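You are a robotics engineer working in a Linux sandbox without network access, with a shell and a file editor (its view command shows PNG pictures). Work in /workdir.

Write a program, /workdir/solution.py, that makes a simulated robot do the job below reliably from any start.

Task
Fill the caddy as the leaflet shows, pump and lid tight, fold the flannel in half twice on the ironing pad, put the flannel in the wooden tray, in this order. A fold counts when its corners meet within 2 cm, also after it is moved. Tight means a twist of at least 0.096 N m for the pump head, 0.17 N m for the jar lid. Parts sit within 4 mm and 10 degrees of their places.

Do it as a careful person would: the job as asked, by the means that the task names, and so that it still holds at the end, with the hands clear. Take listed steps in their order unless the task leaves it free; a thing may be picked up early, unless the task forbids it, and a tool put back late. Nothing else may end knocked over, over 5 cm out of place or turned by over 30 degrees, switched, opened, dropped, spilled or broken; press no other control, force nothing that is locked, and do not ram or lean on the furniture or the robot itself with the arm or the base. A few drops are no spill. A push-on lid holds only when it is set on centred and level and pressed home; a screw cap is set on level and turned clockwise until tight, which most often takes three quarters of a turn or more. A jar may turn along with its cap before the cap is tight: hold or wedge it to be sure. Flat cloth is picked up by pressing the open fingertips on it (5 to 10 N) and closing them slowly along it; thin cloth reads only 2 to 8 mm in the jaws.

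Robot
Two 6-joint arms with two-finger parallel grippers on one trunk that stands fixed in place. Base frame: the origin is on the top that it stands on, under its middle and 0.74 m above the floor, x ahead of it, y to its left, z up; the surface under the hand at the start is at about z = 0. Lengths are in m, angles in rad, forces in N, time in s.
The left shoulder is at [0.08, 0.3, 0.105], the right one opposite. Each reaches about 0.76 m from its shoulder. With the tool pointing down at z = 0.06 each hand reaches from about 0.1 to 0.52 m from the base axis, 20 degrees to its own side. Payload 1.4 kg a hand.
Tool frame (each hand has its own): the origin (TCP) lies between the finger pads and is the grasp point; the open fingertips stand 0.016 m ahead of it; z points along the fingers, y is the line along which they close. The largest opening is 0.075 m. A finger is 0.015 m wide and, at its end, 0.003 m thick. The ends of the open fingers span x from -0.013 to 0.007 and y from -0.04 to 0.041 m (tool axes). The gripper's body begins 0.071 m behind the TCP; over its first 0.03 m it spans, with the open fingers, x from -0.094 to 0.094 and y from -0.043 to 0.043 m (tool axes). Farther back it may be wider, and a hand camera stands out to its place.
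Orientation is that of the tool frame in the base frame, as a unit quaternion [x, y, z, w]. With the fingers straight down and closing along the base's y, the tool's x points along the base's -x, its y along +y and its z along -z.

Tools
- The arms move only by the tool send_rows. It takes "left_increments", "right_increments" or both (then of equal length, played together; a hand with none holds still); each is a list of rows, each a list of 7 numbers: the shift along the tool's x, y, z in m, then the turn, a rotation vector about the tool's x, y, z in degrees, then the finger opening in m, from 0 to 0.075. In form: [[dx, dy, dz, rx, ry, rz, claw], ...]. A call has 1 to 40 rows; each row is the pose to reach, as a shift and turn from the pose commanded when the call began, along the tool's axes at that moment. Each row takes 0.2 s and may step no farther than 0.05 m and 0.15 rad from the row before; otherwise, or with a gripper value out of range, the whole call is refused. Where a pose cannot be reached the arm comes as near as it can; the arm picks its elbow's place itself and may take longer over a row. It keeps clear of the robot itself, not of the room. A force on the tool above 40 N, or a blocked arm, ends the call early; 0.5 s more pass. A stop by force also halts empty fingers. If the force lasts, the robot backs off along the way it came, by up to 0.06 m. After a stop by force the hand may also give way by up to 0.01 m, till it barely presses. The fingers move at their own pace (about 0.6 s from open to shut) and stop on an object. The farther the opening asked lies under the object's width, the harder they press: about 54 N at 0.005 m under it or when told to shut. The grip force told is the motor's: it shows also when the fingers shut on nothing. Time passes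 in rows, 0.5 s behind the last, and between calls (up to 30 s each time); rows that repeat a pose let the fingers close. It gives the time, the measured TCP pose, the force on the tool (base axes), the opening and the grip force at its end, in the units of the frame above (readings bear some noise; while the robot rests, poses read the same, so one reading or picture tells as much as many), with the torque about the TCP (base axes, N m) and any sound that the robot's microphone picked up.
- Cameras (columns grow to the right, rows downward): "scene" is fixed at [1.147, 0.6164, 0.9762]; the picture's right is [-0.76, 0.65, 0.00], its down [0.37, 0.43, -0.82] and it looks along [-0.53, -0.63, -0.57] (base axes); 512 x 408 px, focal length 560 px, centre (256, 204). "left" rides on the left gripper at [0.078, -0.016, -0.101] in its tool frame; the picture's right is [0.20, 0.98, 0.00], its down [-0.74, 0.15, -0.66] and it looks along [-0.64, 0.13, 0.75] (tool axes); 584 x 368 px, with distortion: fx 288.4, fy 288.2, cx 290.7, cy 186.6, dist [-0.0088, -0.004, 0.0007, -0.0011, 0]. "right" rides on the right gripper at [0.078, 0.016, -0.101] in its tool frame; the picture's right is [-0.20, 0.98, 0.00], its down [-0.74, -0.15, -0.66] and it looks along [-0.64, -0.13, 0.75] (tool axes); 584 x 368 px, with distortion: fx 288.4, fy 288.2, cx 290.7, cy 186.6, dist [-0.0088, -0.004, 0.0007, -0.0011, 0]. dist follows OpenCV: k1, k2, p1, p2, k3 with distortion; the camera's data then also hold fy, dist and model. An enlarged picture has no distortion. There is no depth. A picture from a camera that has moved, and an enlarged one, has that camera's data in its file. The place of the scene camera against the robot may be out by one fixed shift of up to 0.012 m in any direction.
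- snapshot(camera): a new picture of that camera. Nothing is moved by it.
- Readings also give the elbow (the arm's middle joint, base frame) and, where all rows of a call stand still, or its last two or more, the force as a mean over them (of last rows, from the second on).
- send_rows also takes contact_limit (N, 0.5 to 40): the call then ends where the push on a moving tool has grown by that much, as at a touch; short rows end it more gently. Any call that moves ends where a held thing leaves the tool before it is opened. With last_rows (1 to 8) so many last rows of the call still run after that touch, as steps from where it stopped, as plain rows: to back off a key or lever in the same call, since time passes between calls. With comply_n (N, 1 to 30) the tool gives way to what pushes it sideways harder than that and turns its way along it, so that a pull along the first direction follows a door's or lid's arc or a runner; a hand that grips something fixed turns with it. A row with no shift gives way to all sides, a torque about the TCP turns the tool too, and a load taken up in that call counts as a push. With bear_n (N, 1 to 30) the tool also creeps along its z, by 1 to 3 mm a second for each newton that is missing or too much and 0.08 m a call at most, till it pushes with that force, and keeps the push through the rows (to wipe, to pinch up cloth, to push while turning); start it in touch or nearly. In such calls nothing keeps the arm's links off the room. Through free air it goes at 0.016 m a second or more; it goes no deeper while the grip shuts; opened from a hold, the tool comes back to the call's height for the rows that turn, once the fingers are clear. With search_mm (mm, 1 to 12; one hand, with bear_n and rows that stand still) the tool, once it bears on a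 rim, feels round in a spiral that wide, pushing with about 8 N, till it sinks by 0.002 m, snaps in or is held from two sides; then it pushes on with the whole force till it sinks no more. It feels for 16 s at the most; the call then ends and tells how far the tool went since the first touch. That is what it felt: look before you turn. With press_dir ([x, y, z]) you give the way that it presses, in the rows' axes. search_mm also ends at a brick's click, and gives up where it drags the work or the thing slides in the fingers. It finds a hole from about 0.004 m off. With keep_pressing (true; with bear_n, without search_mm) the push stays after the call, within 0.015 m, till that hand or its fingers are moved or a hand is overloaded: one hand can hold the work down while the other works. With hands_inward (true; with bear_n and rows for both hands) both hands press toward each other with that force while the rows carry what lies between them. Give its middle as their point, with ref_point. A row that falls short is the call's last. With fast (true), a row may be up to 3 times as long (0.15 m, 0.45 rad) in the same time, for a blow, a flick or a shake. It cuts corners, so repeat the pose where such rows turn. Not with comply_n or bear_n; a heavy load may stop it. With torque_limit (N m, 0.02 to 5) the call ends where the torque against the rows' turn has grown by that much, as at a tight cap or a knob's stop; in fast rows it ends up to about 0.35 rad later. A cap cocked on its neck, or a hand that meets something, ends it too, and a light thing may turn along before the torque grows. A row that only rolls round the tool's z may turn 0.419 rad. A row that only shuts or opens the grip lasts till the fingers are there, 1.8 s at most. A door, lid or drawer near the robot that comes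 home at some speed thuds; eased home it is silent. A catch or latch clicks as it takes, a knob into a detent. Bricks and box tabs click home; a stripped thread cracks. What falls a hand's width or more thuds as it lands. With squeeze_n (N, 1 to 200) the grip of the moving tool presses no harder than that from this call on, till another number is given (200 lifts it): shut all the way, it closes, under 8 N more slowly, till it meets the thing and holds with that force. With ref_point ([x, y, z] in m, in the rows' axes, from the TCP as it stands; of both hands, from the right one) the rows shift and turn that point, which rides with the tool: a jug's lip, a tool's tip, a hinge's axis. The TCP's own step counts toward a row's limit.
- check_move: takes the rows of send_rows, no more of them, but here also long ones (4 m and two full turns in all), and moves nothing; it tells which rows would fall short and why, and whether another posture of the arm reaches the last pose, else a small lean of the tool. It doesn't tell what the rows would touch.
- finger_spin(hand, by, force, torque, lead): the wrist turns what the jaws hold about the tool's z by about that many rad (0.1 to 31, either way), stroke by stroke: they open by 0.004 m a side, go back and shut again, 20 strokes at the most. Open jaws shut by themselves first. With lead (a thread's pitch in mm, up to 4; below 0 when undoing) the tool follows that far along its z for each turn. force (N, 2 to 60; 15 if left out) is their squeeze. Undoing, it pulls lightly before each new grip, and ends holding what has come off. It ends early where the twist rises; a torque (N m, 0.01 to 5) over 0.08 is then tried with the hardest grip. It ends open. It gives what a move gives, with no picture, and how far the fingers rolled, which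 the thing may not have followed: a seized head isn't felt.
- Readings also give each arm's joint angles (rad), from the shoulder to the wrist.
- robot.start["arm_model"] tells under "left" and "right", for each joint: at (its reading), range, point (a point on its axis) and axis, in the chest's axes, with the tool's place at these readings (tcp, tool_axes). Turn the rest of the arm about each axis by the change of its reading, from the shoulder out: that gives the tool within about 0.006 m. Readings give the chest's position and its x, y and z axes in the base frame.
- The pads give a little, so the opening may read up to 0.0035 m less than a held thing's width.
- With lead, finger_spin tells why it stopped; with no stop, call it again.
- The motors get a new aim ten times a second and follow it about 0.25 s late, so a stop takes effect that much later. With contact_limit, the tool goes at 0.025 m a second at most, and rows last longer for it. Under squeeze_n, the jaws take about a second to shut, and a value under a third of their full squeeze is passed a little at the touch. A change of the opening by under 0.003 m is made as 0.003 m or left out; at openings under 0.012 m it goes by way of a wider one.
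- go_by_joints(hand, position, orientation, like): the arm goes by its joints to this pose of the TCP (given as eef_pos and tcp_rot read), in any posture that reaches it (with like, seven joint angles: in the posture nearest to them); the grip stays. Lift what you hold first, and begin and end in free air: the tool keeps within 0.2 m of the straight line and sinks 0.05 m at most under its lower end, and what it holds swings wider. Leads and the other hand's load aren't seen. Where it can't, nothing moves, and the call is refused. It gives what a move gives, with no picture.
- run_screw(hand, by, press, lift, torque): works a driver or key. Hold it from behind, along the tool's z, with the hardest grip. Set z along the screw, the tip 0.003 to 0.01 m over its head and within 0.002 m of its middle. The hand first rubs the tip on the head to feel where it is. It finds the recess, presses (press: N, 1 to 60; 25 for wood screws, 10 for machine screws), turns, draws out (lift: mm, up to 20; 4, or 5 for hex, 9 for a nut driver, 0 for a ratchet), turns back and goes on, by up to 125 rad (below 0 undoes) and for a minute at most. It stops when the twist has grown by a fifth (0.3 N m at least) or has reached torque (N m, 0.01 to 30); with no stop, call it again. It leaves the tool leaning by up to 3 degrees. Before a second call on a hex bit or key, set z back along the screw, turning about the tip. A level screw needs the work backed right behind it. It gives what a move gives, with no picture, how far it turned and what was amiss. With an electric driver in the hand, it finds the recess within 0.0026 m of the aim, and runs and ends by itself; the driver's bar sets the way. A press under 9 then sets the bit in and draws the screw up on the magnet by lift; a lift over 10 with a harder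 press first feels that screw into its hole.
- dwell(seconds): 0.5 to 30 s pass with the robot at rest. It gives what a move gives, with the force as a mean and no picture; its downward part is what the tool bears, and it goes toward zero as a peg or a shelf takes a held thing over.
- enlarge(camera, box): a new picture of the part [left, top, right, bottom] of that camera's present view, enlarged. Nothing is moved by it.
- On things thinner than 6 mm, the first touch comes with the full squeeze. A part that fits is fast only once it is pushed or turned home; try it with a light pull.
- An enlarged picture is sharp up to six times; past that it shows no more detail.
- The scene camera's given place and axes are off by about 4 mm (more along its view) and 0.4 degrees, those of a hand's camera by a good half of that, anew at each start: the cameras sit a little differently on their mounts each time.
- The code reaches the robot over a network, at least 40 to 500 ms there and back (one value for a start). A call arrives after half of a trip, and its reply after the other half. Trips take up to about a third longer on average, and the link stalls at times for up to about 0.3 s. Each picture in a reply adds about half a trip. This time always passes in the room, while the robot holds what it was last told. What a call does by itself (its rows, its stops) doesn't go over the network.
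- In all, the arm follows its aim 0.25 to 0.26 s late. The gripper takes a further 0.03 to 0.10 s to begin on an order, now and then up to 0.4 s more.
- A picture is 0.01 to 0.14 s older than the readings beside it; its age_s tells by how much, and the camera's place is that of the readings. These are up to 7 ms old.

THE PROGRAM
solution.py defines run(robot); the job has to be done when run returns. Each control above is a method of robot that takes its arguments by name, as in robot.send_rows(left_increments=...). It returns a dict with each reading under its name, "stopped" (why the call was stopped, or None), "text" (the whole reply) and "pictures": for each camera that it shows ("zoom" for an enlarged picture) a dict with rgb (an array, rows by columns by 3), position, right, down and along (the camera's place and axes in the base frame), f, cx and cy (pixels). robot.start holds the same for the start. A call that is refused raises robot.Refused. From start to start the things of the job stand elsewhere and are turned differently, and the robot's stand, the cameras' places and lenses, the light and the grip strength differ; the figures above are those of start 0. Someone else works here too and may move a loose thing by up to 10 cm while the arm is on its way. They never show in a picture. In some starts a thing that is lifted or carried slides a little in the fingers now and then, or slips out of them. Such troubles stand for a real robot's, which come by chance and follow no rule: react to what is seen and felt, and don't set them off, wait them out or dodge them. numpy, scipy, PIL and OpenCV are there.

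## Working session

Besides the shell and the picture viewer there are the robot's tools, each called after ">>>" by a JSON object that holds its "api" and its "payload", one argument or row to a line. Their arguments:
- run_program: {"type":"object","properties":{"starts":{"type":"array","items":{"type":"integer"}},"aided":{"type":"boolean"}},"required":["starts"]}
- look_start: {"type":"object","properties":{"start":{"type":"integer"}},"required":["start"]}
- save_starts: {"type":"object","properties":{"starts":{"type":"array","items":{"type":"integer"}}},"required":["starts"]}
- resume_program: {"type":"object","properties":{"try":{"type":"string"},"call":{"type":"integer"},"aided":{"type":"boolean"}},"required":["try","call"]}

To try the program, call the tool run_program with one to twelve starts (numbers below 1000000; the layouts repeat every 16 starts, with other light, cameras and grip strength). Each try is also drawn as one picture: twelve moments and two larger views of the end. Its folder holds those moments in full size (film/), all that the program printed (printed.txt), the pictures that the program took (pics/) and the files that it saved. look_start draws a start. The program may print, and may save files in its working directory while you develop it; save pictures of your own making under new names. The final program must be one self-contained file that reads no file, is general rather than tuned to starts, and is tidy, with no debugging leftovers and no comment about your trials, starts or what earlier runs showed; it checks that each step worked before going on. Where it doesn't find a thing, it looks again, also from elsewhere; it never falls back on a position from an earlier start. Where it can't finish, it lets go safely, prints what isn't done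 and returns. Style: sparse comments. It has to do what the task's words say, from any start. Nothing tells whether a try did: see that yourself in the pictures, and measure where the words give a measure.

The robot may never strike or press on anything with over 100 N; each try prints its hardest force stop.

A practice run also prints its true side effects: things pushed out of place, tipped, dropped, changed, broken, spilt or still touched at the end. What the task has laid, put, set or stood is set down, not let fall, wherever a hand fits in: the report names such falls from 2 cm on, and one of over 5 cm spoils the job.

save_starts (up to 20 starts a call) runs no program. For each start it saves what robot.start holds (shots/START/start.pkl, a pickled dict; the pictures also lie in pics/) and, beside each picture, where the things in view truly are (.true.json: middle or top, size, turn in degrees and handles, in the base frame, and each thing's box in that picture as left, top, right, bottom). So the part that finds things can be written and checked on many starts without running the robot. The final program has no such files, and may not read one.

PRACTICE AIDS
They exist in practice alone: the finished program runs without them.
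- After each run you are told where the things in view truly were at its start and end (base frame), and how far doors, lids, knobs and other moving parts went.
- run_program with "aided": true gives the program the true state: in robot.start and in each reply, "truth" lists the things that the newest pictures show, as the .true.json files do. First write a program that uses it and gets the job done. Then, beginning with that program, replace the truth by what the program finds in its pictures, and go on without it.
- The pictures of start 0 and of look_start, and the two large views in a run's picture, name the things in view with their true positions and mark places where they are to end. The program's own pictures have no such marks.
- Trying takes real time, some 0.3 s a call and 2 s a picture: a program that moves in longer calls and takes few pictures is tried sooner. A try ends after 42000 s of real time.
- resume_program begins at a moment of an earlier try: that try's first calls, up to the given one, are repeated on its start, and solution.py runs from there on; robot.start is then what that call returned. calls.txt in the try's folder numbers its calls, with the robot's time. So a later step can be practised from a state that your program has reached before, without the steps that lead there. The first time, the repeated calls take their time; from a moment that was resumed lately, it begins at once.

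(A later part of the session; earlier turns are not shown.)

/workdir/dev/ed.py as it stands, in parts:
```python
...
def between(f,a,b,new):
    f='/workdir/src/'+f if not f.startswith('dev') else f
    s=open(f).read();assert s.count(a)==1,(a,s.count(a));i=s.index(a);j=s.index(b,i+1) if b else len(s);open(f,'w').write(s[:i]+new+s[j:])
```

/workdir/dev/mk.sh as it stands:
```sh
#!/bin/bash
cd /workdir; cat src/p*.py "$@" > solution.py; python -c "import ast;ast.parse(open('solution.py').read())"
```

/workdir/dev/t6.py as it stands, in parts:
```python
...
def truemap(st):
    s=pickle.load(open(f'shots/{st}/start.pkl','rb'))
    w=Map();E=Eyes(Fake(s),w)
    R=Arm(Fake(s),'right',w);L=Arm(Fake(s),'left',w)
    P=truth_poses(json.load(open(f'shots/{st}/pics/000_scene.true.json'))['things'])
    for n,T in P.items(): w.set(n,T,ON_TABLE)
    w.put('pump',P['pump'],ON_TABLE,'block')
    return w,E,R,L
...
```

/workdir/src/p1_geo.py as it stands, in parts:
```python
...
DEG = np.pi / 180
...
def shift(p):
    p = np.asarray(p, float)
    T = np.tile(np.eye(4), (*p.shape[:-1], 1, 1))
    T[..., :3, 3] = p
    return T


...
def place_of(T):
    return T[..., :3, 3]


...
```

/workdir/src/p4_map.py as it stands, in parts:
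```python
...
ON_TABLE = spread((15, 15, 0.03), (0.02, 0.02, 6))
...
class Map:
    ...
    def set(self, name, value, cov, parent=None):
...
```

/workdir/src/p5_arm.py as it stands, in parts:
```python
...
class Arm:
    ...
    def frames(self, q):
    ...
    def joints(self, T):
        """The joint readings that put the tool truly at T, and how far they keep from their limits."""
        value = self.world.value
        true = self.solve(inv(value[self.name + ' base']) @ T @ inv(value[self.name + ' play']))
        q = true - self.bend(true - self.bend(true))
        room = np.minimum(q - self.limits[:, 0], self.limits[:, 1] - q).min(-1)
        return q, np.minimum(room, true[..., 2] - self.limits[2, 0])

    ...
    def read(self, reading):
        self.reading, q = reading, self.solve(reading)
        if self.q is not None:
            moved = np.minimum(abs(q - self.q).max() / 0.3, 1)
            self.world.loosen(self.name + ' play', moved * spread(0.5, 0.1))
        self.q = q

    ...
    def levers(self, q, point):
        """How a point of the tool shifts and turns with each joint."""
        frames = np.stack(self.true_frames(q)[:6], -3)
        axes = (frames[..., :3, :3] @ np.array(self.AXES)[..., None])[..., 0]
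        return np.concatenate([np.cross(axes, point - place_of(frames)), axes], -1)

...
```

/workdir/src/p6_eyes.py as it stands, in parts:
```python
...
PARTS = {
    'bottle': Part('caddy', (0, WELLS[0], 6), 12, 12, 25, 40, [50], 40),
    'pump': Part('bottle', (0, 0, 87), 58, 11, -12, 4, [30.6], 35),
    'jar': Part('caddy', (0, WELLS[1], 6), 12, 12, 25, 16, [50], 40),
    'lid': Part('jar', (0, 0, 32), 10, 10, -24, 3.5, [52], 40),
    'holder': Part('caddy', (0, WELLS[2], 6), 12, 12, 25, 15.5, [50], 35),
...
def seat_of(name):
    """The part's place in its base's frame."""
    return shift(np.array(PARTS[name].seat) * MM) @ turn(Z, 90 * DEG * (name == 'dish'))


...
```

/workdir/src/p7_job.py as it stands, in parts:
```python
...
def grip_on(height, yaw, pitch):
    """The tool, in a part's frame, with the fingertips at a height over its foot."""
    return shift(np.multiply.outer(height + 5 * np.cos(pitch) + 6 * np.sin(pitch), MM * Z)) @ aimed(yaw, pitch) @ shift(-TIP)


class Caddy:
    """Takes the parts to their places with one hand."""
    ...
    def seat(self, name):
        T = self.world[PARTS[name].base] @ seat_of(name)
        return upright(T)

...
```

```bash
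cd /workdir; for k in 0 2 10 1 3 9; do echo "== $k"; grep -E "@ TW|@ LOW" runs/033_start$k/log.txt | sed 's/^\[[0-9 ]*\] @ TW //; s/  */ /g' | cut -c1-220; grep "@   free" runs/033_start$k/log.txt | sed 's/.*z\([0-9]*\) .*map \[\(.*\)\].*/\1:\2/' | awk -F'[: ]+' '{printf "%s/%s ",$1,$NF}'; echo; done
```

```text
== 0
[41 69] @ LOW bottle off0.0 FAIL [ 0.7 -2.2 10.7] tilt0.5 35s [230,-615]90
[66 105] @ LOW bottle off0.3 OK [-0.9 -1. 0.4] tilt0.3 34s [230,-615]90
[108 164] @ LOW pump off0.0 OK [ 0.6 -0. 5.8] tilt0.5 29s [230,-615]90
pump N4 119/120 sum 119 W [ 17.8 -19.7 10. ] [ 5.97 3.31 -3.93] read [-2.1, 2.4, 2.4] 0.04 dq [-0.2 -0.8 1.7 -1.9 -0.7 -1.1] pump y-58 z137 | y106 t1 | dyaw 196 [230,-615]90
pump N4 44/45 sum 163 W [ 8.2 -6.7 0.9] [ 1.98 1.28 -2.49] read [-4.6, 4.6, 1.0] 0.0 dq [ 0.1 -0.3 0.7 -1.2 -0.2 -0.2] pump y-103 z137 | y105 t1 | dyaw 152 [230,-615]90
pump N4 140/145 sum 303 W [ 6.5 -8.1 1.6] [ 2.3 1.34 -1.06] read [-4.4, 5.8, 2.0] 0.08 dq [-0.3 -0.2 0.7 -0.7 -0.6 -0.4] pump y112 z136 | y99 t2 | dyaw 13 [230,-615]90
pump N4 143/145 sum 446 W [ 4. -4. -0.8] [ 1.19 0.85 -0.75] read [-2.3, 2.4, 1.9] 0.06 dq [-0.2 -0.1 0.4 -0.3 -0.7 -1.1] pump y-32 z135 | y97 t2 | dyaw 231 [230,-615]90
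pump N4 75/75 sum 521 W [11.4 -9.7 2.6] [ 2.69 1.78 -3.28] read [-2.7, 2.4, 2.5] 0.04 dq [ 0.1 -0.4 0.9 -1. -0.2 -0.2] pump y-108 z133 | y97 t0 | dyaw 155 [230,-615]90
pump N4 142/145 sum 663 W [ 6.5 -6.8 0.8] [ 1.99 1.33 -1.04] read [-3.4, 3.8, -0.3] 0.05 dq [-0.4 -0.3 0.6 -0.3 -0.6 -0.9] pump y108 z133 | y95 t2 | dyaw 13 [230,-615]90
pump N4 41/145 sum 704 W [ 5.3 -5.4 0.2] [ 1.63 1.09 -0.88] read [-4.2, 5.3, -0.4] 0.07 dq [-0.3 -0.2 0.5 -0.6 -0.5 -0.9] pump y-37 z132 | y-9 t1 | dyaw 332 [230,-615]90
pump N12 18/35 sum 722 W [ 11.7 -11.6 -3.8] [ 3.99 1.84 -2.96] read [-2.8, 2.2, 11.4] 0.23 dq [-0. -0.7 1.5 -1.5 -1.1 -1.1] pump y-71 z132 | y-26 t2 | dyaw 315 [230,-614]90
pump N18 -1/35 sum 721 W [ 11.8 -7. -13.2] [ 1.78 2. -3.64] read [-5.1, 2.2, 16.0] 0.16 dq [-0.2 -0.5 0.8 -0.9 -2. -0.6] pump y-103 z133 | y-58 t2 | dyaw 315 [230,-614]90
pump N24 0/35 sum 721 W [ 0.5 1.4 -22.9] [-0.41 0.04 -0.55] read [-0.3, 1.2, 22.3] 0.33 dq [ 0.1 0.6 0.4 1.2 -0.6 -2.7] pump y-136 z133 | y-90 t2 | dyaw 314 [230,-615]90
pump N30 -1/35 sum 720 W [ 0.3 -0.5 -26. ] [ 0.25 0.07 -0.54] read [0.0, 1.9, 25.4] 0.37 dq [ 0.3 1. 0.8 1. -0.3 -3.2] pump y-169 z131 | y-123 t0 | dyaw 314 [230,-615]90
pump N34 0/35 sum 720 W [ 5.1 -8.8 -25.1] [ 2.52 1.21 -0.92] read [0.4, 1.1, 30.8] 0.39 dq [ 0.1 0.7 1.5 0. -1.1 -3.4] pump y158 z131 | y-157 t0 | dyaw 315 [230,-615]90
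pump N24 0/35 sum 720 W [ 1.4 -0.9 -21.6] [ 0.3 0.38 -0.52] read [-1.2, 1.9, 20.8] 0.24 dq [ 0.1 0.4 0.4 0.1 -1. -2.3] pump y123 z131 | y169 t0 | dyaw 314 [230,-615]90
pump N4 1/20 sum 721 W [ 6.2 -13. 3.5] [ 3.44 1.37 -0.93] read [-0.1, 0.8, 2.9] 0.07 dq [ 0.3 -0.4 0.8 -0.3 0. -0.4] pump y103 z132 | y149 t1 | dyaw 314 [230,-615]90
pump N12 0/35 sum 721 W [ 0.3 4.8 -13.4] [-1.23 -0.24 -0.74] read [1.0, -2.6, 10.5] 0.19 dq [-0.1 0.5 -0.2 0.7 -0.7 -2. ] pump y71 z133 | y117 t2 | dyaw 314 [230,-615]90
136/4.6 136/4.1 135/3.4 133/1.6 133/1.6 132/0.2 131/-0.9 131/0.1 131/2.5 131/4.4 131/ 131/3.2 
== 2
[29 48] @ LOW bottle off0.0 FAIL [-0. -1.2 13. ] tilt0.4 16s [230,-615]90
[54 89] @ LOW bottle off0.9 FAIL [-0.7 1.6 12.4] tilt0.1 38s [230,-615]90
[80 129] @ LOW bottle off0.6 OK [ 0.4 -1.1 1.3] tilt0.4 38s [230,-615]90
[111 176] @ LOW pump off0.0 FAIL [-0.1 -0.5 11.7] tilt0.4 16s [230,-615]90
[125 197] @ LOW pump off0.8 OK [-0.2 1.6 5.5] tilt1.2 18s [230,-615]90
pump N8 134/140 sum 134 W [ 22.4 -28.4 11.1] [ 8. 4.12 -4.78] read [0.2, -0.4, 5.9] 0.02 dq [-0.2 -0.8 2. -1.9 -0.5 -1.2] pump y-52 z137 | y89 t1 | dyaw 219 [230,-615]90
pump N8 54/55 sum 188 W [ 2.4 -1.6 -5.7] [ 0.58 0.38 -0.65] read [-1.5, 3.3, 5.1] 0.04 dq [-0.1 0.2 0.2 -0.7 -0.1 -0.5] pump y-106 z136 | y88 t0 | dyaw 166 [230,-615]90
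pump N8 146/150 sum 334 W [ 0.1 1.2 -7.5] [-0.23 0. -0.05] read [-1.2, 1.2, 4.2] 0.1 dq [-0.1 0.3 0.1 -0.2 -0.2 -0.6] pump y104 z136 | y85 t1 | dyaw 19 [230,-615]90
pump N8 149/150 sum 483 W [-0.3 2. -7.9] [-0.43 -0.03 0.03] read [2.9, -4.7, 8.6] -0.02 dq [-0.2 0.3 0. -0.2 -0.4 -0.5] pump y-46 z133 | y84 t0 | dyaw 230 [230,-615]90
pump N8 59/60 sum 542 W [-3.9 2.2 -8.7] [-0.58 -0.62 1.07] read [-3.2, 3.4, 5.3] 0.05 dq [ 0.2 0.4 -0.1 -0. -0.2 0.8] pump y-106 z133 | y83 t0 | dyaw 171 [230,-615]90
pump N8 149/150 sum 691 W [ 10.2 -14. 1.7] [ 3.93 2.05 -1.8 ] read [-1.5, 3.0, 3.9] 0.02 dq [-0.2 -0.3 1.1 -1. -0.6 -0.7] pump y104 z132 | y82 t1 | dyaw 22 [230,-615]90
pump N8 23/150 sum 714 W [ 6.9 -5.1 -3.7] [ 1.6 1.22 -1.75] read [-1.4, 1.6, 4.6] 0.05 dq [-0.2 -0.2 0.6 -0.8 -1. -0.9] pump y-45 z131 | y-43 t0 | dyaw 358 [230,-615]90
pump N12 6/35 sum 720 W [ 2.2 -0.6 -11. ] [ 0.21 0.47 -0.45] read [-2.2, 2.3, 10.6] 0.1 dq [-0.3 -0. 0.2 -0.1 -1.4 -0.3] pump y-80 z132 | y-73 t1 | dyaw 353 [230,-615]90
pump N18 0/35 sum 720 W [ 3.3 0. -16.5] [ 0.08 0.51 -0.38] read [-0.3, -3.8, 17.0] 0.34 dq [-0.7 0.3 0.4 0.9 -0.6 -1.3] pump y-109 z132 | y-102 t1 | dyaw 353 [230,-615]90
pump N24 0/35 sum 720 W [ 4.2 -1.2 -20.3] [ 0.67 0.64 -0.5 ] read [-1.0, -2.5, 20.5] 0.21 dq [-0.8 0.5 0.9 1.1 -0.5 -1.3] pump y-141 z131 | y-134 t1 | dyaw 353 [230,-615]90
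pump N30 -1/35 sum 719 W [ 7.6 -2.8 -22.1] [ 1.66 1.2 -1.26] read [-2.7, -0.9, 23.5] 0.26 dq [-1.1 0.9 1.6 0.4 -2.2 -1.2] pump y-162 z131 | y-155 t0 | dyaw 353 [230,-614]90
pump N34 1/35 sum 720 W [ 4.6 -0.5 -29.4] [ 0.37 0.9 -0.82] read [-1.3, -1.4, 30.8] 0.34 dq [-0.8 0.8 0.8 0.3 -3.5 -1.1] pump y164 z132 | y171 t1 | dyaw 353 [229,-613]89
pump N24 0/35 sum 720 W [ 3.3 -3. -19.7] [ 0.98 0.9 -0.56] read [-1.5, 0.5, 20.7] 0.2 dq [-0.3 0.4 0.4 -1.3 -1.3 -2.5] pump y133 z133 | y140 t2 | dyaw 353 [229,-613]89
pump N12 0/35 sum 720 W [ 1.3 0.1 -10.1] [ 0.22 0.42 -0.15] read [-1.1, -2.9, 10.2] 0.2 dq [-0.3 0.4 0.3 -0.1 -0.5 -0.6] pump y104 z131 | y111 t1 | dyaw 353 [229,-614]89
136/5.3 136/5.1 134/3.2 133/1.8 133/1.3 131/-0.4 131/-0.1 131/0.8 131/0.8 131/-0.5 131/0.3 
== 10
[44 63] @ LOW bottle off0.0 OK [0.6 0.1 0.7] tilt0.3 34s [180,-665]90
[75 100] @ LOW pump off0.0 FAIL [-0.2 -1.6 11.8] tilt0.8 13s [180,-665]90
[97 125] @ LOW pump off0.2 OK [-0.1 -1.3 5.7] tilt0.9 23s [180,-664]90
pump N8 124/130 sum 124 W [ 16.4 -24.7 6.9] [ 6.87 2.66 -4.06] read [-4.4, 5.9, 3.2] 0.04 dq [-0.5 -0.6 1.4 -0.8 -0.8 -1.4] pump y-32 z137 | y60 t2 | dyaw 268 [180,-664]90
pump N8 80/80 sum 204 W [ 9.8 -9.5 -1.7] [ 2.63 1.27 -3.07] read [-3.7, 3.4, 6.0] 0.01 dq [-0.3 -0.1 0.7 -0.9 -0.5 -0.4] pump y-113 z136 | y59 t0 | dyaw 188 [180,-664]90
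pump N8 141/145 sum 345 W [ 24.2 -27.4 7.6] [ 7.38 3.17 -7.71] read [-3.0, 2.9, 4.6] 0.02 dq [-0.2 -0.8 1.9 -1.7 -0.8 -0.7] pump y102 z136 | y55 t1 | dyaw 47 [180,-664]90
pump N8 143/145 sum 488 W [ 14.2 -15.2 1. ] [ 4.18 1.92 -4.58] read [-5.2, 5.2, 3.8] 0.07 dq [-0.2 -0.5 1.2 -0.8 -1. -1. ] pump y-43 z134 | y53 t1 | dyaw 264 [180,-664]90
pump N8 69/70 sum 557 W [ 14.2 -16.9 1.8] [ 4.3 1.94 -4.46] read [-6.8, 6.9, 4.9] 0.06 dq [-0.1 -0.2 0.9 -0.7 -0.6 0.1] pump y-113 z133 | y52 t1 | dyaw 195 [180,-664]90
pump N8 144/145 sum 701 W [ 4.7 -5.4 -4.6] [ 1.39 0.72 -1.4 ] read [-2.8, 3.9, 4.9] 0.04 dq [-0.1 -0. 0.4 -0.1 -1. 0.1] pump y102 z132 | y51 t1 | dyaw 51 [180,-664]90
pump N8 9/145 sum 710 W [ 15.2 -16.3 1.6] [ 4.61 2.15 -4.69] read [-2.9, 1.5, 6.0] 0.08 dq [-0.3 -0.6 1.2 -0.9 -0.9 -0.9] pump y-43 z131 | y-85 t0 | dyaw 42 [180,-664]90
pump N12 10/35 sum 720 W [ 4.5 -3.6 -9.7] [ 1.15 0.57 -1.16] read [0.4, 0.4, 12.2] 0.14 dq [-0.4 -0.2 0.6 -0.2 -1.3 -0.4] pump y-77 z132 | y-109 t1 | dyaw 32 [180,-664]90
pump N18 0/30 sum 720 W [ 24. -26.8 -2.3] [ 6.9 3.27 -7.69] read [-3.2, 6.0, 15.3] 0.3 dq [-0.3 -0.5 1.6 -1.7 -1.2 -0.7] pump y-107 z132 | y-139 t1 | dyaw 32 [180,-664]90
pump N24 0/35 sum 720 W [ 2.2 5.3 -23.8] [-1.2 -0.19 -1.29] read [-1.7, -2.5, 21.5] 0.36 dq [-0.3 0.9 0.1 1.8 -0.7 -2.4] pump y-140 z131 | y-172 t0 | dyaw 32 [180,-664]90
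136/4.3 135/3.3 134/1.8 133/1.2 132/ 131/-1.3 131/-0.4 131/-0.1 
== 1
[45 75] @ LOW jar off0.0 OK [-0.2 -1.8 -0.8] tilt0.4 39s [180,-665]90
[81 125] @ LOW lid off0.0 OK [-0.4 -0.5 5.9] tilt1.3 25s [180,-665]90
lid N4 157/180 sum 157 W [ 7.3 -10.9 1.6] [ 3.21 1.33 -1.44] read [-1.1, 1.4, 0.6] 0.04 dq [-0.3 -0.5 1.2 -1.3 0.3 -0.4] lid y18 z57 | y-127 t2 | dyaw 145 [180,-665]90
lid N4 166/175 sum 323 W [ 5.6 -6.1 -0.1] [ 1.89 0.99 -0.99] read [-1.6, 0.9, 2.9] 0.05 dq [-0.4 -0.2 0.7 -1.3 0.1 -0.6] lid y-158 z55 | y-136 t1 | dyaw 338 [180,-665]90
lid N4 165/175 sum 488 W [ 6.2 -7.1 0.3] [ 2.17 1.13 -1.14] read [-2.1, 1.2, 3.2] 0.04 dq [-0.4 -0.2 0.9 -1.4 0. -0.7] lid y27 z53 | y-146 t1 | dyaw 173 [180,-665]90
lid N4 27/175 sum 515 W [ 6.5 -9.7 0.7] [ 2.84 1.15 -1.37] read [-3.4, 3.6, 2.9] 0.12 dq [-0.2 -0.5 1. -1.3 0.6 -0.6] lid y-149 z53 | y66 t1 | dyaw 145 [180,-665]90
lid N12 8/35 sum 523 W [ 1.4 -1.8 -10.3] [0.56 0.29 0.02] read [-2.1, -4.5, 11.9] 0.28 dq [-0.3 0.1 0.3 -0.2 0.1 -0.9] lid y177 z53 | y40 t1 | dyaw 137 [180,-665]90
lid N18 5/35 sum 528 W [ 1.4 0.3 -16.3] [ 0.01 0.21 -0.22] read [-1.7, -0.4, 17.8] 0.23 dq [-0.3 0.4 0.4 0.5 -0.1 -1. ] lid y142 z52 | y9 t0 | dyaw 133 [180,-665]90
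lid N24 3/35 sum 531 W [ 3.1 -1. -20.9] [ 0.53 0.4 -0.46] read [-2.0, 2.5, 20.4] 0.25 dq [-0.5 0.5 0.7 0.5 -0.3 -1.8] lid y108 z52 | y-21 t0 | dyaw 129 [180,-665]90
lid N30 5/35 sum 536 W [ 5.3 -4.4 -23.3] [ 1.72 0.71 -0.98] read [-2.0, -0.3, 24.3] 0.27 dq [-0.5 0.7 1.4 -0.5 -0.5 -1.8] lid y73 z52 | y-51 t0 | dyaw 124 [180,-665]90
lid N34 2/35 sum 538 W [ 5.6 -4. -27.3] [ 1.41 0.92 -1.12] read [-3.9, 2.3, 26.6] 0.43 dq [-0.5 0.9 1.3 -1.1 -1. -2.2] lid y39 z52 | y-84 t0 | dyaw 123 [180,-665]90
lid N24 0/35 sum 538 W [ 2. 1.4 -21.5] [-0.19 0.23 -0.37] read [-0.7, -1.9, 20.7] 0.2 dq [-0.4 0.8 0.4 0.2 0.6 -1.5] lid y4 z52 | y-119 t0 | dyaw 123 [180,-664]90
lid N12 -1/35 sum 537 W [ 1.5 -0.7 -9.8] [ 0.38 0.34 -0.16] read [-1.0, -0.4, 9.9] 0.1 dq [-0.3 0.3 0.4 -0.1 -0.4 -0.9] lid y-32 z52 | y-154 t0 | dyaw 122 [180,-664]90
55/4.1 54/2.6 53/1.3 52/1.3 52/0.8 52/1.2 
== 3
[41 63] @ LOW jar off0.0 OK [0.8 0.3 1.6] tilt0.2 28s [230,-615]90
[68 96] @ LOW lid off0.0 OK [ 0.8 -0.8 6.1] tilt0.9 10s [230,-615]90
lid N8 146/155 sum 146 W [ 7.8 -5.3 -4.3] [ 1.67 1.56 -1.8 ] read [-3.0, 2.3, 5.8] 0.06 dq [-0. -0.4 0.9 -1.1 -1. -0.1] lid y44 z56 | y-129 t1 | dyaw 173 [230,-615]90
lid N8 220/230 sum 366 W [-0.2 0.1 -7.2] [-0.01 -0.05 -0.09] read [0.8, -0.7, 8.3] 0.07 dq [ 0.1 0.2 0.1 -0. 0.2 -0.5] lid y175 z55 | y-137 t1 | dyaw 312 [230,-615]90
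lid N8 160/225 sum 526 W [-2.2 3.5 -8.3] [-0.86 -0.45 -0.22] read [-0.9, 1.2, 8.2] 0.1 dq [ 0.3 0.5 -0.2 -0.3 -0.1 -1. ] lid y-49 z53 | y158 t1 | dyaw 153 [230,-615]90
lid N8 1/225 sum 527 W [-1.6 2. -8.5] [-0.46 -0.34 -0.26] read [-0.2, -1.0, 9.7] 0.12 dq [ 0.3 0.2 -0.2 -0.3 0.2 -1.3] lid y87 z53 | y-66 t1 | dyaw 153 [230,-615]90
lid N12 0/35 sum 527 W [ 0. 1.2 -11.9] [-0.3 -0.09 -0.24] read [-1.3, 0.7, 10.7] 0.1 dq [ 0. 0.2 0. 0.4 0.2 -1.4] lid y53 z53 | y-99 t1 | dyaw 152 [230,-615]90
lid N18 13/35 sum 540 W [ -1.2 5.1 -18.9] [-1.36 -0.46 -0.34] read [-2.0, 1.3, 17.3] 0.36 dq [-0.1 0.6 -0.2 1.1 -0.2 -2.2] lid y19 z53 | y-119 t1 | dyaw 138 [230,-615]90
lid N24 0/35 sum 540 W [ -1.3 5. -24.3] [-1.28 -0.38 -0.32] read [-1.4, 0.8, 22.6] 0.27 dq [-0. 0.7 -0.1 0.8 -0.5 -2. ] lid y-14 z52 | y-153 t0 | dyaw 139 [230,-615]90
lid N30 1/35 sum 541 W [ -0.9 2.8 -27.9] [-0.68 -0.22 -0.37] read [-1.8, -1.2, 28.9] 0.27 dq [ 0.1 0.9 0.3 0.3 -0.1 -2.2] lid y-48 z52 | y174 t0 | dyaw 138 [230,-615]90
lid N34 -1/35 sum 540 W [ -1.6 5.3 -31.6] [-1.16 -0.39 -0.46] read [-1.8, 0.3, 30.3] 0.29 dq [ 0.1 1.3 0.3 -0. 0.3 -2.6] lid y-81 z52 | y140 t0 | dyaw 139 [230,-615]90
lid N24 1/35 sum 541 W [ -4.1 8.4 -25. ] [-2.04 -0.95 -0.36] read [-1.0, 1.0, 23.0] 0.19 dq [ 0.3 1. -0.4 0.3 0.1 -1.6] lid y-116 z52 | y105 t0 | dyaw 139 [230,-615]90
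lid N12 0/35 sum 541 W [ 1.3 -0.1 -11.3] [ 0.05 0.19 -0.32] read [-1.6, -0.4, 11.9] 0.14 dq [-0.1 0.1 0.2 0.3 0.1 -1.8] lid y-151 z53 | y70 t1 | dyaw 139 [230,-614]90
55/3.7 54/2.1 52/0.5 52/0.5 52/0.5 52/0.3 
== 9
[41 62] @ LOW jar off0.0 OK [ 0.6 0.3 -1.2] tilt0.3 27s [180,-665]90
[81 118] @ LOW lid off0.0 FAIL [-0.1 -0. 7.1] tilt0.3 32s [180,-665]90
[108 154] @ LOW lid off0.3 OK [ 0.5 -0.5 -1.5] tilt0.2 34s [180,-665]90
lid N4 156/170 sum 156 W [ 3.2 -2.4 -2. ] [ 0.73 0.66 -0.55] read [0.4, -0.8, 1.1] 0.08 dq [-0.3 -0. 0.3 -0.6 -0.5 -0.3] lid y4 z58 | y-151 t3 | dyaw 155 [180,-665]90
lid N4 178/190 sum 334 W [ 4.7 -7.2 0.3] [ 1.99 0.98 -0.56] read [-0.9, 1.8, 3.7] 0.02 dq [-0.3 -0.1 0.7 -0.7 0.5 -0.5] lid y176 z54 | y-162 t0 | dyaw 338 [180,-665]90
lid N4 154/190 sum 488 W [ 3.4 -6.4 -0.6] [ 1.73 0.76 -0.53] read [-0.4, -1.0, 2.7] 0.07 dq [ 0. -0.1 0.6 -0.4 0.3 -0.8] lid y-13 z53 | y162 t0 | dyaw 185 [180,-665]90
lid N4 29/190 sum 517 W [ 1.2 -1.5 -3.1] [ 0.39 0.27 -0.15] read [-2.3, 3.3, 1.0] 0.09 dq [-0.1 -0. 0.2 0.1 -0.1 -0.4] lid y156 z53 | y1 t1 | dyaw 155 [180,-665]90
lid N12 12/35 sum 529 W [ 1.1 0.8 -11.6] [-0.23 0.13 -0.32] read [-0.5, -0.2, 11.8] 0.16 dq [-0.2 0.2 0.1 0.5 -0.1 -1.5] lid y123 z52 | y-21 t0 | dyaw 144 [180,-665]90
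lid N18 1/35 sum 530 W [ 0.3 3. -17.7] [-0.76 -0.06 -0.3 ] read [-2.3, 2.4, 15.5] 0.3 dq [-0.2 0.5 0. 0.5 -0.3 -1.2] lid y88 z52 | y-56 t0 | dyaw 144 [180,-665]90
lid N24 0/35 sum 530 W [ 2.2 -1.4 -21.5] [ 0.48 0.44 -0.37] read [-0.7, 2.0, 20.9] 0.23 dq [-0.2 0.4 0.6 0.3 -0.7 -1.6] lid y54 z52 | y-89 t0 | dyaw 143 [180,-665]90
lid N30 12/35 sum 542 W [ 2.2 -0.8 -25.3] [ 0.44 0.47 -0.42] read [-1.2, 0.1, 24.7] 0.18 dq [-0.3 1. 0.9 0. -1. -1.4] lid y19 z52 | y-112 t0 | dyaw 131 [180,-665]90
lid N34 0/35 sum 542 W [ 3.5 -2.9 -28.2] [ 1.02 0.74 -0.67] read [-1.5, 0.8, 27.8] 0.24 dq [-0.3 0.9 1. -0.8 -0.6 -2. ] lid y-15 z52 | y-146 t0 | dyaw 131 [180,-665]90
lid N24 0/35 sum 542 W [ 1.5 2.4 -23. ] [-0.6 0.13 -0.44] read [0.3, -1.5, 21.6] 0.26 dq [-0.4 0.6 0.2 0.8 -0.1 -1.8] lid y-50 z52 | y179 t0 | dyaw 131 [180,-665]90
lid N12 0/35 sum 542 W [ 0.3 4.8 -13. ] [-1.29 -0.13 -0.35] read [-0.1, -1.4, 11.3] 0.13 dq [-0.3 0.4 -0.2 0.7 -0.4 -1.2] lid y-86 z52 | y144 t0 | dyaw 130 [180,-665]90
55/-4.2 54/ 53/-5.8 52/-5.8 52/-5.7 52/-6.5 
```

```bash
cd /workdir && tail -32 runs/033_start10/log.txt | head -14 | cut -c1-250; grep -n "< sweep" runs/033_start{0,2,10,1,3,9}/log.txt | awk '{print $1,$5,$7,$8}' | sed 's/runs.033_//; s/.log.txt:[0-9]*:\[[0-9]*//' | awk '{if($1!=p){printf "\n%s: ",$1;p=$1}; printf "%.0f/%s/%s ",$2*57.3,substr($3,6),substr($4,4)}'; echo; sed -n '/> bring/,$p' runs/033_start9/log.txt | sed -n '/> grasp lid/,/@ TW/p' | cut -c1-200 | grep -E "look#|LOW|squeeze"
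```

```text
[217 332]    send_rows 7 {} r p[ 167.5 -768.8  121. ] F[-0.5 -4.7  1.1] M[0.03 0.03 0.  ] w69.7 g0  
[219 332] look#47 cpu 0.5  fin10 || cad10 lea10 bot9 blo10 pum7 ERR bottle[-4 -5  0] jar[-3 -3  0] holder[-3 -4 -1] tealight[-3 -4  0] shade[-3 -4 -1] dish[-3 -4  0] rest[-4 -3  0] soap[-3 -5 -1] lid[-3 -4  0] caddy[-3 -3  0] block[-4 -4  0]
[220 334]    send_rows 5 {} r p[ 168.1 -768.6  112.1] F[-0.5 -2.4  0.6] M[0.04 0.02 0.  ] w69.7 g0  
[221 335]    send_rows 2 {'squeeze_n': 200} r p[ 167.8 -768.4  112. ] F[-0.5  0.4  0.3] M[-0.03  0.   -0.02] w29.6 g51  
[221 335] < grasp True cpu 1.5
[222 340]    send_rows 19 {} r p[ 166.8 -762.2  105.5] F[-1.7 -2.5 21.5] M[-0.14 -0.16  0.36] w29.6 g51  
[224 342]    send_rows 9 {} r p[ 169.7 -767.   115.7] F[-0.7  4.6 -1.6] M[-0.07  0.08  0.08] w29.6 g51  
[224 342] @ TW pump N24 0/35 sum 720 W [  2.2   5.3 -23.8] [-1.2  -0.19 -1.29] read [-1.7, -2.5, 21.5] 0.36 dq [-0.3  0.9  0.1  1.8 -0.7 -2.4] pump y-140 z131 | y-172 t0 | dyaw 32 [180,-664]90
[225 347]    send_rows 20 {} r p[ 170.8 -765.5  118.5] F[0.1 0.2 2.8] M[-0.17 -0.08  0.01] w29.6 g51 stopped in row 20 (right hand): the arm was blocked; the commanded pose is now the measured one stops so far: 1 | stopped in row 20 (right hand): the
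[225 347] Traceback (most recent call last):
  File "solution.py", line 1936, in run
    try: globals().get('experiment',_run)(Spy(robot))
         ~~~~~~~~~~~~~~~~~~~~~~~~~~~~~~~~^^^^^^^^^^^^
  File "solution.py", line 2020, in experiment

start0: 120/38/-25 45/52/-100 145/30/-0 145/30/-0 75/52/-70 145/30/-0 145/30/-0 60/45/-85 40/52/-105 140/22/-5 20/22/-130 150/30/-0 
start2: 140/38/-10 55/45/-95 150/30/-0 150/30/-0 60/52/-85 150/30/-0 150/45/5 55/45/-90 155/38/5 50/15/-100 150/45/5 
start10: 130/38/-20 80/52/-70 145/52/-5 145/52/-5 70/52/-80 145/52/-5 145/52/-5 65/52/-85 145/52/-5 
start1: 180/30/25 175/30/20 175/30/20 175/30/20 175/30/20 175/30/20 
start3: 155/45/20 230/7/55 225/7/50 225/7/50 225/7/50 230/7/55 
start9: 170/38/15 190/22/15 190/22/15 190/22/15 190/22/15 190/22/15 
[48 72] look#12 cpu 0.2  cad9 bot7 lid8 dis6 fin10 || cad10 fla10 pad9 lea10 lid8 dis8 res10 hol9 tea9 jar7 soa8 blo10 sha8 ERR bottle[3 5 0] jar[ 3  5 -1] holder[ 3  6 -1] tealight[3 6 0] shade[ 2  7
[51 74] look#13 cpu 0.1  cad8 bot6 lid7 dis6 hol9 fin10 || dis9 hol10 ERR bottle[3 5 0] jar[ 3  5 -1] holder[ 3  6 -1] tealight[3 6 0] shade[ 2  7 -1] dish[3 7 0] rest[2 6 0] soap[2 7 0] lid[4 6 0] ca
[53 79]    send_rows 2 {'squeeze_n': 200} r p[ 370.2 -791.2   24.6] F[-1.   1.8  0.6] M[ 0.   -0.04  0.01] w50.7 g57  
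[57 86] look#14 cpu 0.4  cad9 fla10 pad10 res9 jar9 || cad10 fla10 pad9 lea10 bot8 lid9 dis9 res10 hol9 tea8 jar7 soa8 blo9 sha8 pum8 ERR bottle[3 5 0] jar[ 3  5 -1] holder[ 3  6 -1] tealight[3 6 0] s
[60 88] look#15 cpu 0.2  cad6 fla10 pad10 res8 || cad9 lid9 jar8 blo10 pum9 ERR bottle[3 5 0] jar[ 3  5 -1] holder[ 3  6 -1] tealight[3 6 0] shade[ 2  7 -1] dish[3 7 0] rest[2 6 0] soap[2 7 0] lid[4 5
[64 93] look#16 cpu 0.2  cad8 fla10 pad10 res8 || cad9 lid8 jar9 blo10 pum8 ERR bottle[3 5 0] jar[ 3  5 -1] holder[ 3  6 -1] tealight[3 6 0] shade[ 2  7 -1] dish[3 7 0] rest[2 6 0] soap[2 7 0] lid[3 5
[69 100] look#17 cpu 0.3  cad8 fla10 pad10 res8 || cad9 lid8 jar8 blo10 pum9 ERR bottle[3 5 0] jar[ 3  5 -1] holder[ 3  6 -1] tealight[3 6 0] shade[ 2  7 -1] dish[3 7 0] rest[2 6 0] soap[2 7 0] lid[3 
[74 107] look#18 cpu 0.2  cad9 fla10 pad10 res9 || cad9 lid8 jar9 blo10 pum8 ERR bottle[3 5 0] jar[ 3  5 -1] holder[ 3  6 -1] tealight[3 6 0] shade[ 2  7 -1] dish[3 7 0] rest[2 6 0] soap[2 7 0] lid[3 
[81 118] look#19 cpu 0.3  cad8 fla10 pad10 res7 || cad9 lid8 jar7 blo10 pum8 ERR bottle[3 5 0] jar[ 4  5 -2] holder[ 3  6 -1] tealight[3 6 0] shade[ 2  7 -1] dish[3 7 0] rest[2 6 0] soap[2 7 0] lid[3 
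[81 118] @ LOW lid off0.0 FAIL [-0.1 -0.   7.1] tilt0.3 32s [180,-665]90
[85 121] look#20 cpu 1.5  cad9 fla10 pad10 res9 || cad9 lid8 jar5 blo10 pum9 ERR bottle[3 5 0] jar[ 5  5 -2] holder[ 3  6 -1] tealight[3 6 0] shade[ 2  7 -1] dish[3 7 0] rest[2 6 0] soap[2 7 0] lid[3 
[89 127] look#21 cpu 0.3  cad9 fla10 pad10 res9 jar6 || cad9 lid8 jar4 blo10 pum9 ERR bottle[3 5 0] jar[  1   5 -10] holder[ 3  6 -1] tealight[3 6 0] shade[ 2  7 -1] dish[3 7 0] rest[2 6 0] soap[2 8 0
[94 134] look#22 cpu 0.3  cad9 fla10 pad10 res9 jar4 || cad9 lid8 jar5 blo10 pum9 ERR bottle[3 5 0] jar[  2   5 -11] holder[ 3  6 -1] tealight[3 6 0] shade[ 2  7 -1] dish[3 7 0] rest[2 6 0] soap[2 8 0
[99 141] look#23 cpu 0.2  cad9 fla10 pad10 res9 jar6 || cad9 lid9 jar4 blo10 pum9 ERR bottle[3 5 0] jar[  3   5 -11] holder[ 3  6 -1] tealight[3 6 0] shade[ 2  7 -1] dish[3 7 0] rest[2 6 0] soap[2 8 0
[108 154] look#24 cpu 0.2  cad8 fla10 pad10 res8 || cad9 lid8 jar5 blo10 pum8 ERR bottle[3 5 0] jar[3 5 7] holder[ 3  6 -1] tealight[3 6 0] shade[ 2  7 -1] dish[3 7 0] rest[2 6 0] soap[2 8 0] lid[3 5 
[108 154] @ LOW lid off0.3 OK [ 0.5 -0.5 -1.5] tilt0.2 34s [180,-665]90
[119 176] look#26 cpu 0.5  cad9 fla10 pad10 bot5 lid9 dis4 res9 hol5 tea9 jar3 soa7 blo9 sha0 pum7 fin9 || cad10 fla10 pad9 lea10 bot8 lid8 dis9 res10 hol9 tea9 jar6 soa8 blo9 sha8 pum8 ERR bottle[3 6
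[122 179] look#27 cpu 1.6  cad9 fla7 pad10 bot2 lid9 res9 jar4 blo9 fin10 || cad9 lid8 jar7 blo10 pum8 ERR bottle[3 6 0] jar[3 3 8] holder[ 3  6 -1] tealight[3 6 0] shade[ 2  7 -1] dish[3 7 0] rest[2 
[124 185]    send_rows 2 {'squeeze_n': 200} r p[ 178.9 -695.5   71. ] F[-0.5 -1.4  0.8] M[ 0.01  0.   -0.02] w50.4 g57  
[135 209] look#29 cpu 0.5  cad9 fla10 pad10 bot4 lid9 dis5 res9 hol6 tea8 jar3 soa4 blo9 sha0 pum7 fin10 || cad10 fla10 pad9 lea10 bot8 lid8 dis9 res10 hol9 tea8 jar5 soa8 blo9 sha8 pum8 ERR bottle[3 
[138 212] look#30 cpu 1.7  cad9 fla8 pad10 bot4 lid8 res9 jar4 blo9 fin10 || cad9 lid8 jar5 blo10 pum9 ERR bottle[3 6 0] jar[3 5 8] holder[ 3  6 -1] tealight[3 6 0] shade[ 2  7 -1] dish[3 7 0] rest[2 
[140 217]    send_rows 2 {'squeeze_n': 200} r p[ 178.5 -696.4   70.7] F[0.  1.  1.3] M[ 0.   -0.04 -0.01] w50.4 g57  
[151 241] look#32 cpu 0.5  cad9 fla10 pad10 bot5 lid9 dis6 res9 hol6 tea8 jar3 soa7 blo9 sha0 pum7 fin10 || cad10 fla10 pad9 lea10 bot8 lid8 dis9 res10 hol9 tea9 jar5 soa8 blo9 sha8 pum8 ERR bottle[3 
[154 244] look#33 cpu 1.7  cad9 fla7 pad10 bot2 lid9 res9 jar5 blo10 fin10 || cad9 lid7 jar6 blo10 pum8 ERR bottle[3 6 0] jar[3 4 8] holder[ 3  6 -1] tealight[3 6 0] shade[2 7 0] dish[3 7 0] rest[2 6 
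[156 250]    send_rows 2 {'squeeze_n': 200} r p[ 177.6 -695.4   69.2] F[ 0.7 -0.7  0.6] M[0.02 0.05 0.  ] w50.4 g58  
[167 274] look#35 cpu 1.4  cad9 fla10 pad10 bot5 lid9 dis6 res9 hol5 tea6 jar4 soa6 blo9 sha0 pum7 fin10 || cad10 fla10 pad9 lea10 bot8 lid8 dis9 res10 hol9 tea8 jar4 soa8 blo9 sha8 pum8 ERR bottle[3 
[170 277] look#36 cpu 1.6  cad9 fla7 pad10 bot3 lid8 res9 jar4 blo10 fin10 || cad9 lid7 jar6 blo10 pum8 ERR bottle[3 6 0] jar[3 5 8] holder[ 3  6 -1] tealight[3 6 0] shade[2 7 0] dish[3 7 0] rest[2 6 
[172 283]    send_rows 2 {'squeeze_n': 200} r p[ 178.  -695.4   68.3] F[-0.2  0.3 -0.5] M[-0.02  0.    0.04] w50.7 g57  
[194 327] look#38 cpu 0.5  cad9 fla10 pad10 bot5 lid9 dis6 res9 hol6 tea8 jar3 soa6 blo9 sha0 pum7 fin9 || cad10 fla10 pad9 lea10 bot8 lid8 dis9 res10 hol9 tea8 jar5 soa8 blo9 sha8 pum8 ERR bottle[3 6
[197 330] look#39 cpu 1.8  cad9 fla7 pad10 bot4 lid9 res9 jar4 blo10 fin10 || cad9 lid8 jar5 blo10 pum8 ERR bottle[3 6 0] jar[3 4 8] holder[ 3  6 -1] tealight[3 6 0] shade[2 7 0] dish[3 7 0] rest[2 6 
[199 335]    send_rows 2 {'squeeze_n': 200} r p[ 177.7 -695.7   68.6] F[-0.8  1.5 -0.1] M[-0.03  0.02  0.01] w50.4 g56  
```

```bash
cd /workdir && dev/mk.sh && cat > dev/k3.py <<'EOF'
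exec(open('/workdir/dev/sim.py').read().split("class NoOutline")[0])
for st,n,pitch,yaw,N,tag in ((1,'pump',52.5,-75,30,'FAIL'),(1,'pump',52.5,-40,24,'ok'),(0,'pump',37.5,-100,34,'ok'),(0,'pump',37.5,-65,30,'ok'),(0,'pump',22.5,-110,34,'ok'),(1,'lid',30,-150,34,'ok'),(1,'lid',30,-120,30,'ok'),(1,'lid',22.5,-125,34,'ok'),(0,'lid',7.5,-125,34,'ok'),(1,'lid',30,-60,36,'?'),(1,'lid',37.5,-60,36,'?'),(1,'pump',52.5,-60,20,'?')):
    w,E,R,L=truemap(st);C=Caddy(w,E,R)
    for m in('bottle','pump','jar','lid'): w.set(m,seat_of(m),ON_TABLE,PARTS[m].base)
    T=shift(place_of(C.seat(n)));q=R.joints(T@grip_on(PARTS[n].grip,yaw*DEG,pitch*DEG))[0];b=-R.levers(q,place_of(T))[:,2]*N/R.STIFFNESS
    d=between(R.frames(q)[-1],R.frames(q+b)[-1]);print(st,n,pitch,yaw,N,tag,'%.3f m %.2f rad'%(norm(d[:3]),norm(d[3:])),b.round(2),(q+b)/DEG)
EOF
python dev/k3.py; grep -h "blocked" runs/0*/log.txt | cut -c1-250 | head
```

```text
1 pump 52.5 -75 30 FAIL 0.237 m 0.85 rad [-0.    0.17  0.16  0.52  0.01  0.  ] [-75.1755  20.2744 105.3856  49.5297   1.0428  -0.8965]
1 pump 52.5 -40 24 ok 0.163 m 0.58 rad [-0.    0.14  0.11  0.32  0.14  0.  ] [-84.6914  24.8223  91.9858  52.2067 -24.5957 -31.8771]
0 pump 37.5 -100 34 ok 0.174 m 0.67 rad [-0.    0.18  0.15  0.33 -0.13 -0.  ] [-61.4986  28.3561  85.6739  71.9507  15.6758  31.8693]
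0 pump 37.5 -65 30 ok 0.175 m 0.66 rad [-0.    0.16  0.14  0.36  0.01  0.  ] [-67.748   22.7914  91.7324  65.0014  -0.0764  -2.7031]
0 pump 22.5 -110 34 ok 0.124 m 0.45 rad [-0.    0.18  0.12  0.14 -0.07 -0.  ] [-64.7849  42.0493  59.8051  86.9119  13.119   42.8496]
1 lid 30 -150 34 ok 0.111 m 0.36 rad [-0.    0.17  0.11  0.03 -0.17 -0.  ] [-65.9207  40.6027  73.0766  80.5594  20.9726  83.3389]
1 lid 30 -120 30 ok 0.124 m 0.44 rad [-0.    0.15  0.11  0.17 -0.12 -0.  ] [-67.2882  29.7415  88.5596  66.4623  17.9226  48.4664]
1 lid 22.5 -125 34 ok 0.119 m 0.41 rad [-0.    0.17  0.12  0.11 -0.08 -0.  ] [-69.7394  35.746   80.2892  73.224   15.0894  53.0499]
0 lid 7.5 -125 34 ok 0.089 m 0.25 rad [-0.    0.16  0.1  -0.02  0.06  0.  ] [-66.1304  37.3726  75.6309  76.9181  10.7521  58.761 ]
1 lid 30 -60 36 ? 0.172 m 0.64 rad [-0.    0.18  0.15  0.31  0.04  0.  ] [-74.6663  25.7733  99.3043  61.5478  -3.7442 -13.1446]
1 lid 37.5 -60 36 ? 0.204 m 0.75 rad [-0.    0.18  0.16  0.41  0.06  0.  ] [-75.6119  20.6195 109.4835  55.8374  -4.9332 -13.0186]
1 pump 52.5 -60 20 ? 0.159 m 0.55 rad [-0.    0.12  0.1   0.33  0.05  0.  ] [-79.6445  18.1388 100.2794  41.3462 -11.6307 -13.1123]
[26 47]    send_rows 20 {} l p[ 189.3 -195.4   79.3] F[ 1.  -3.1  0. ] M[ 0.    0.1  -0.04] w4.0 g41 r p[ 217.2 -446.5   73.9] F[ 0.   0.6 -0.8] M[ 0.02 -0.03 -0.02] w9.2 g42 stopped in row 19 (left hand): the arm was blocked (arm near the other arm)
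[28 53]    send_rows 10 {} l p[ 186.7 -191.5   82.7] F[ 0.8 -1.1  1.4] M[0.01 0.01 0.  ] w30.0 g0 r p[ 212.3 -449.9   75.2] F[ 0.4  0.6 -0.1] M[0.02 0.02 0.03] w30.2 g0 stopped in row 5 (left hand): the arm was blocked (arm near the other arm); the c
[25 45]    send_rows 20 {} l p[ 220.2 -148.7   79.8] F[ 0.5 -0.3 -0.5] M[-0.1   0.07  0.01] w4.3 g33 r p[ 230.  -390.2   75.5] F[ 0.   0.6 -0.8] M[-0.04  0.09  0.  ] w4.3 g35 stopped in row 18 (left hand): the arm was blocked (arm near the other arm)
[26 52]    send_rows 10 {} l p[ 212.4 -157.    77.3] F[0.5 0.  0.4] M[-0.03 -0.01  0.01] w25.0 g0 r p[ 219.1 -396.8   76.5] F[ 0.9 -0.5  0.7] M[ 0.    0.04 -0.02] w25.2 g0 stopped in row 3 (left hand): the arm was blocked (arm near the other arm); th
[31 62]    send_rows 6 {} l p[ 216.5 -214.2  111.1] F[ 0.7 -0.3  0.5] M[0.   0.01 0.03] w34.8 g0 r p[ 235.1 -407.6  113. ] F[ 0.7 -0.6  0. ] M[-0.02  0.02 -0.03] w35.4 g0 stopped in row 1 (left hand): the arm was blocked (arm near the other arm); the
[31 62] @ STOP stopped in row 1 (left hand): the arm was blocked (arm near the other arm); the commanded 
[28 58]    send_rows 17 {} l p[ 220.  -204.1   61.6] F[ 0.   0.2 -0.2] M[0.02 0.07 0.02] w3.6 g52 r p[ 213.6 -376.9   52.9] F[ 0.5 -0.8 -1. ] M[-0.01  0.08 -0.02] w4.2 g38 stopped in row 17 (left hand): the arm was blocked (arm near the other arm); t
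[28 58] @ STOP stopped in row 17 (left hand): the arm was blocked (arm near the other arm); the commanded
[31 61]    send_rows 6 {} l p[ 217.7 -199.2   67.4] F[-0.8  0.6 -1.1] M[0.   0.02 0.01] w34.7 g0 r p[ 208.8 -376.3   58.9] F[-0.6  0.4  0.9] M[ 0.03 -0.01  0.02] w35.3 g0 stopped in row 3 (left hand): the arm was blocked (arm near the other arm); the
[31 61] @ STOP stopped in row 3 (left hand): the arm was blocked (arm near the other arm); the commanded 
```

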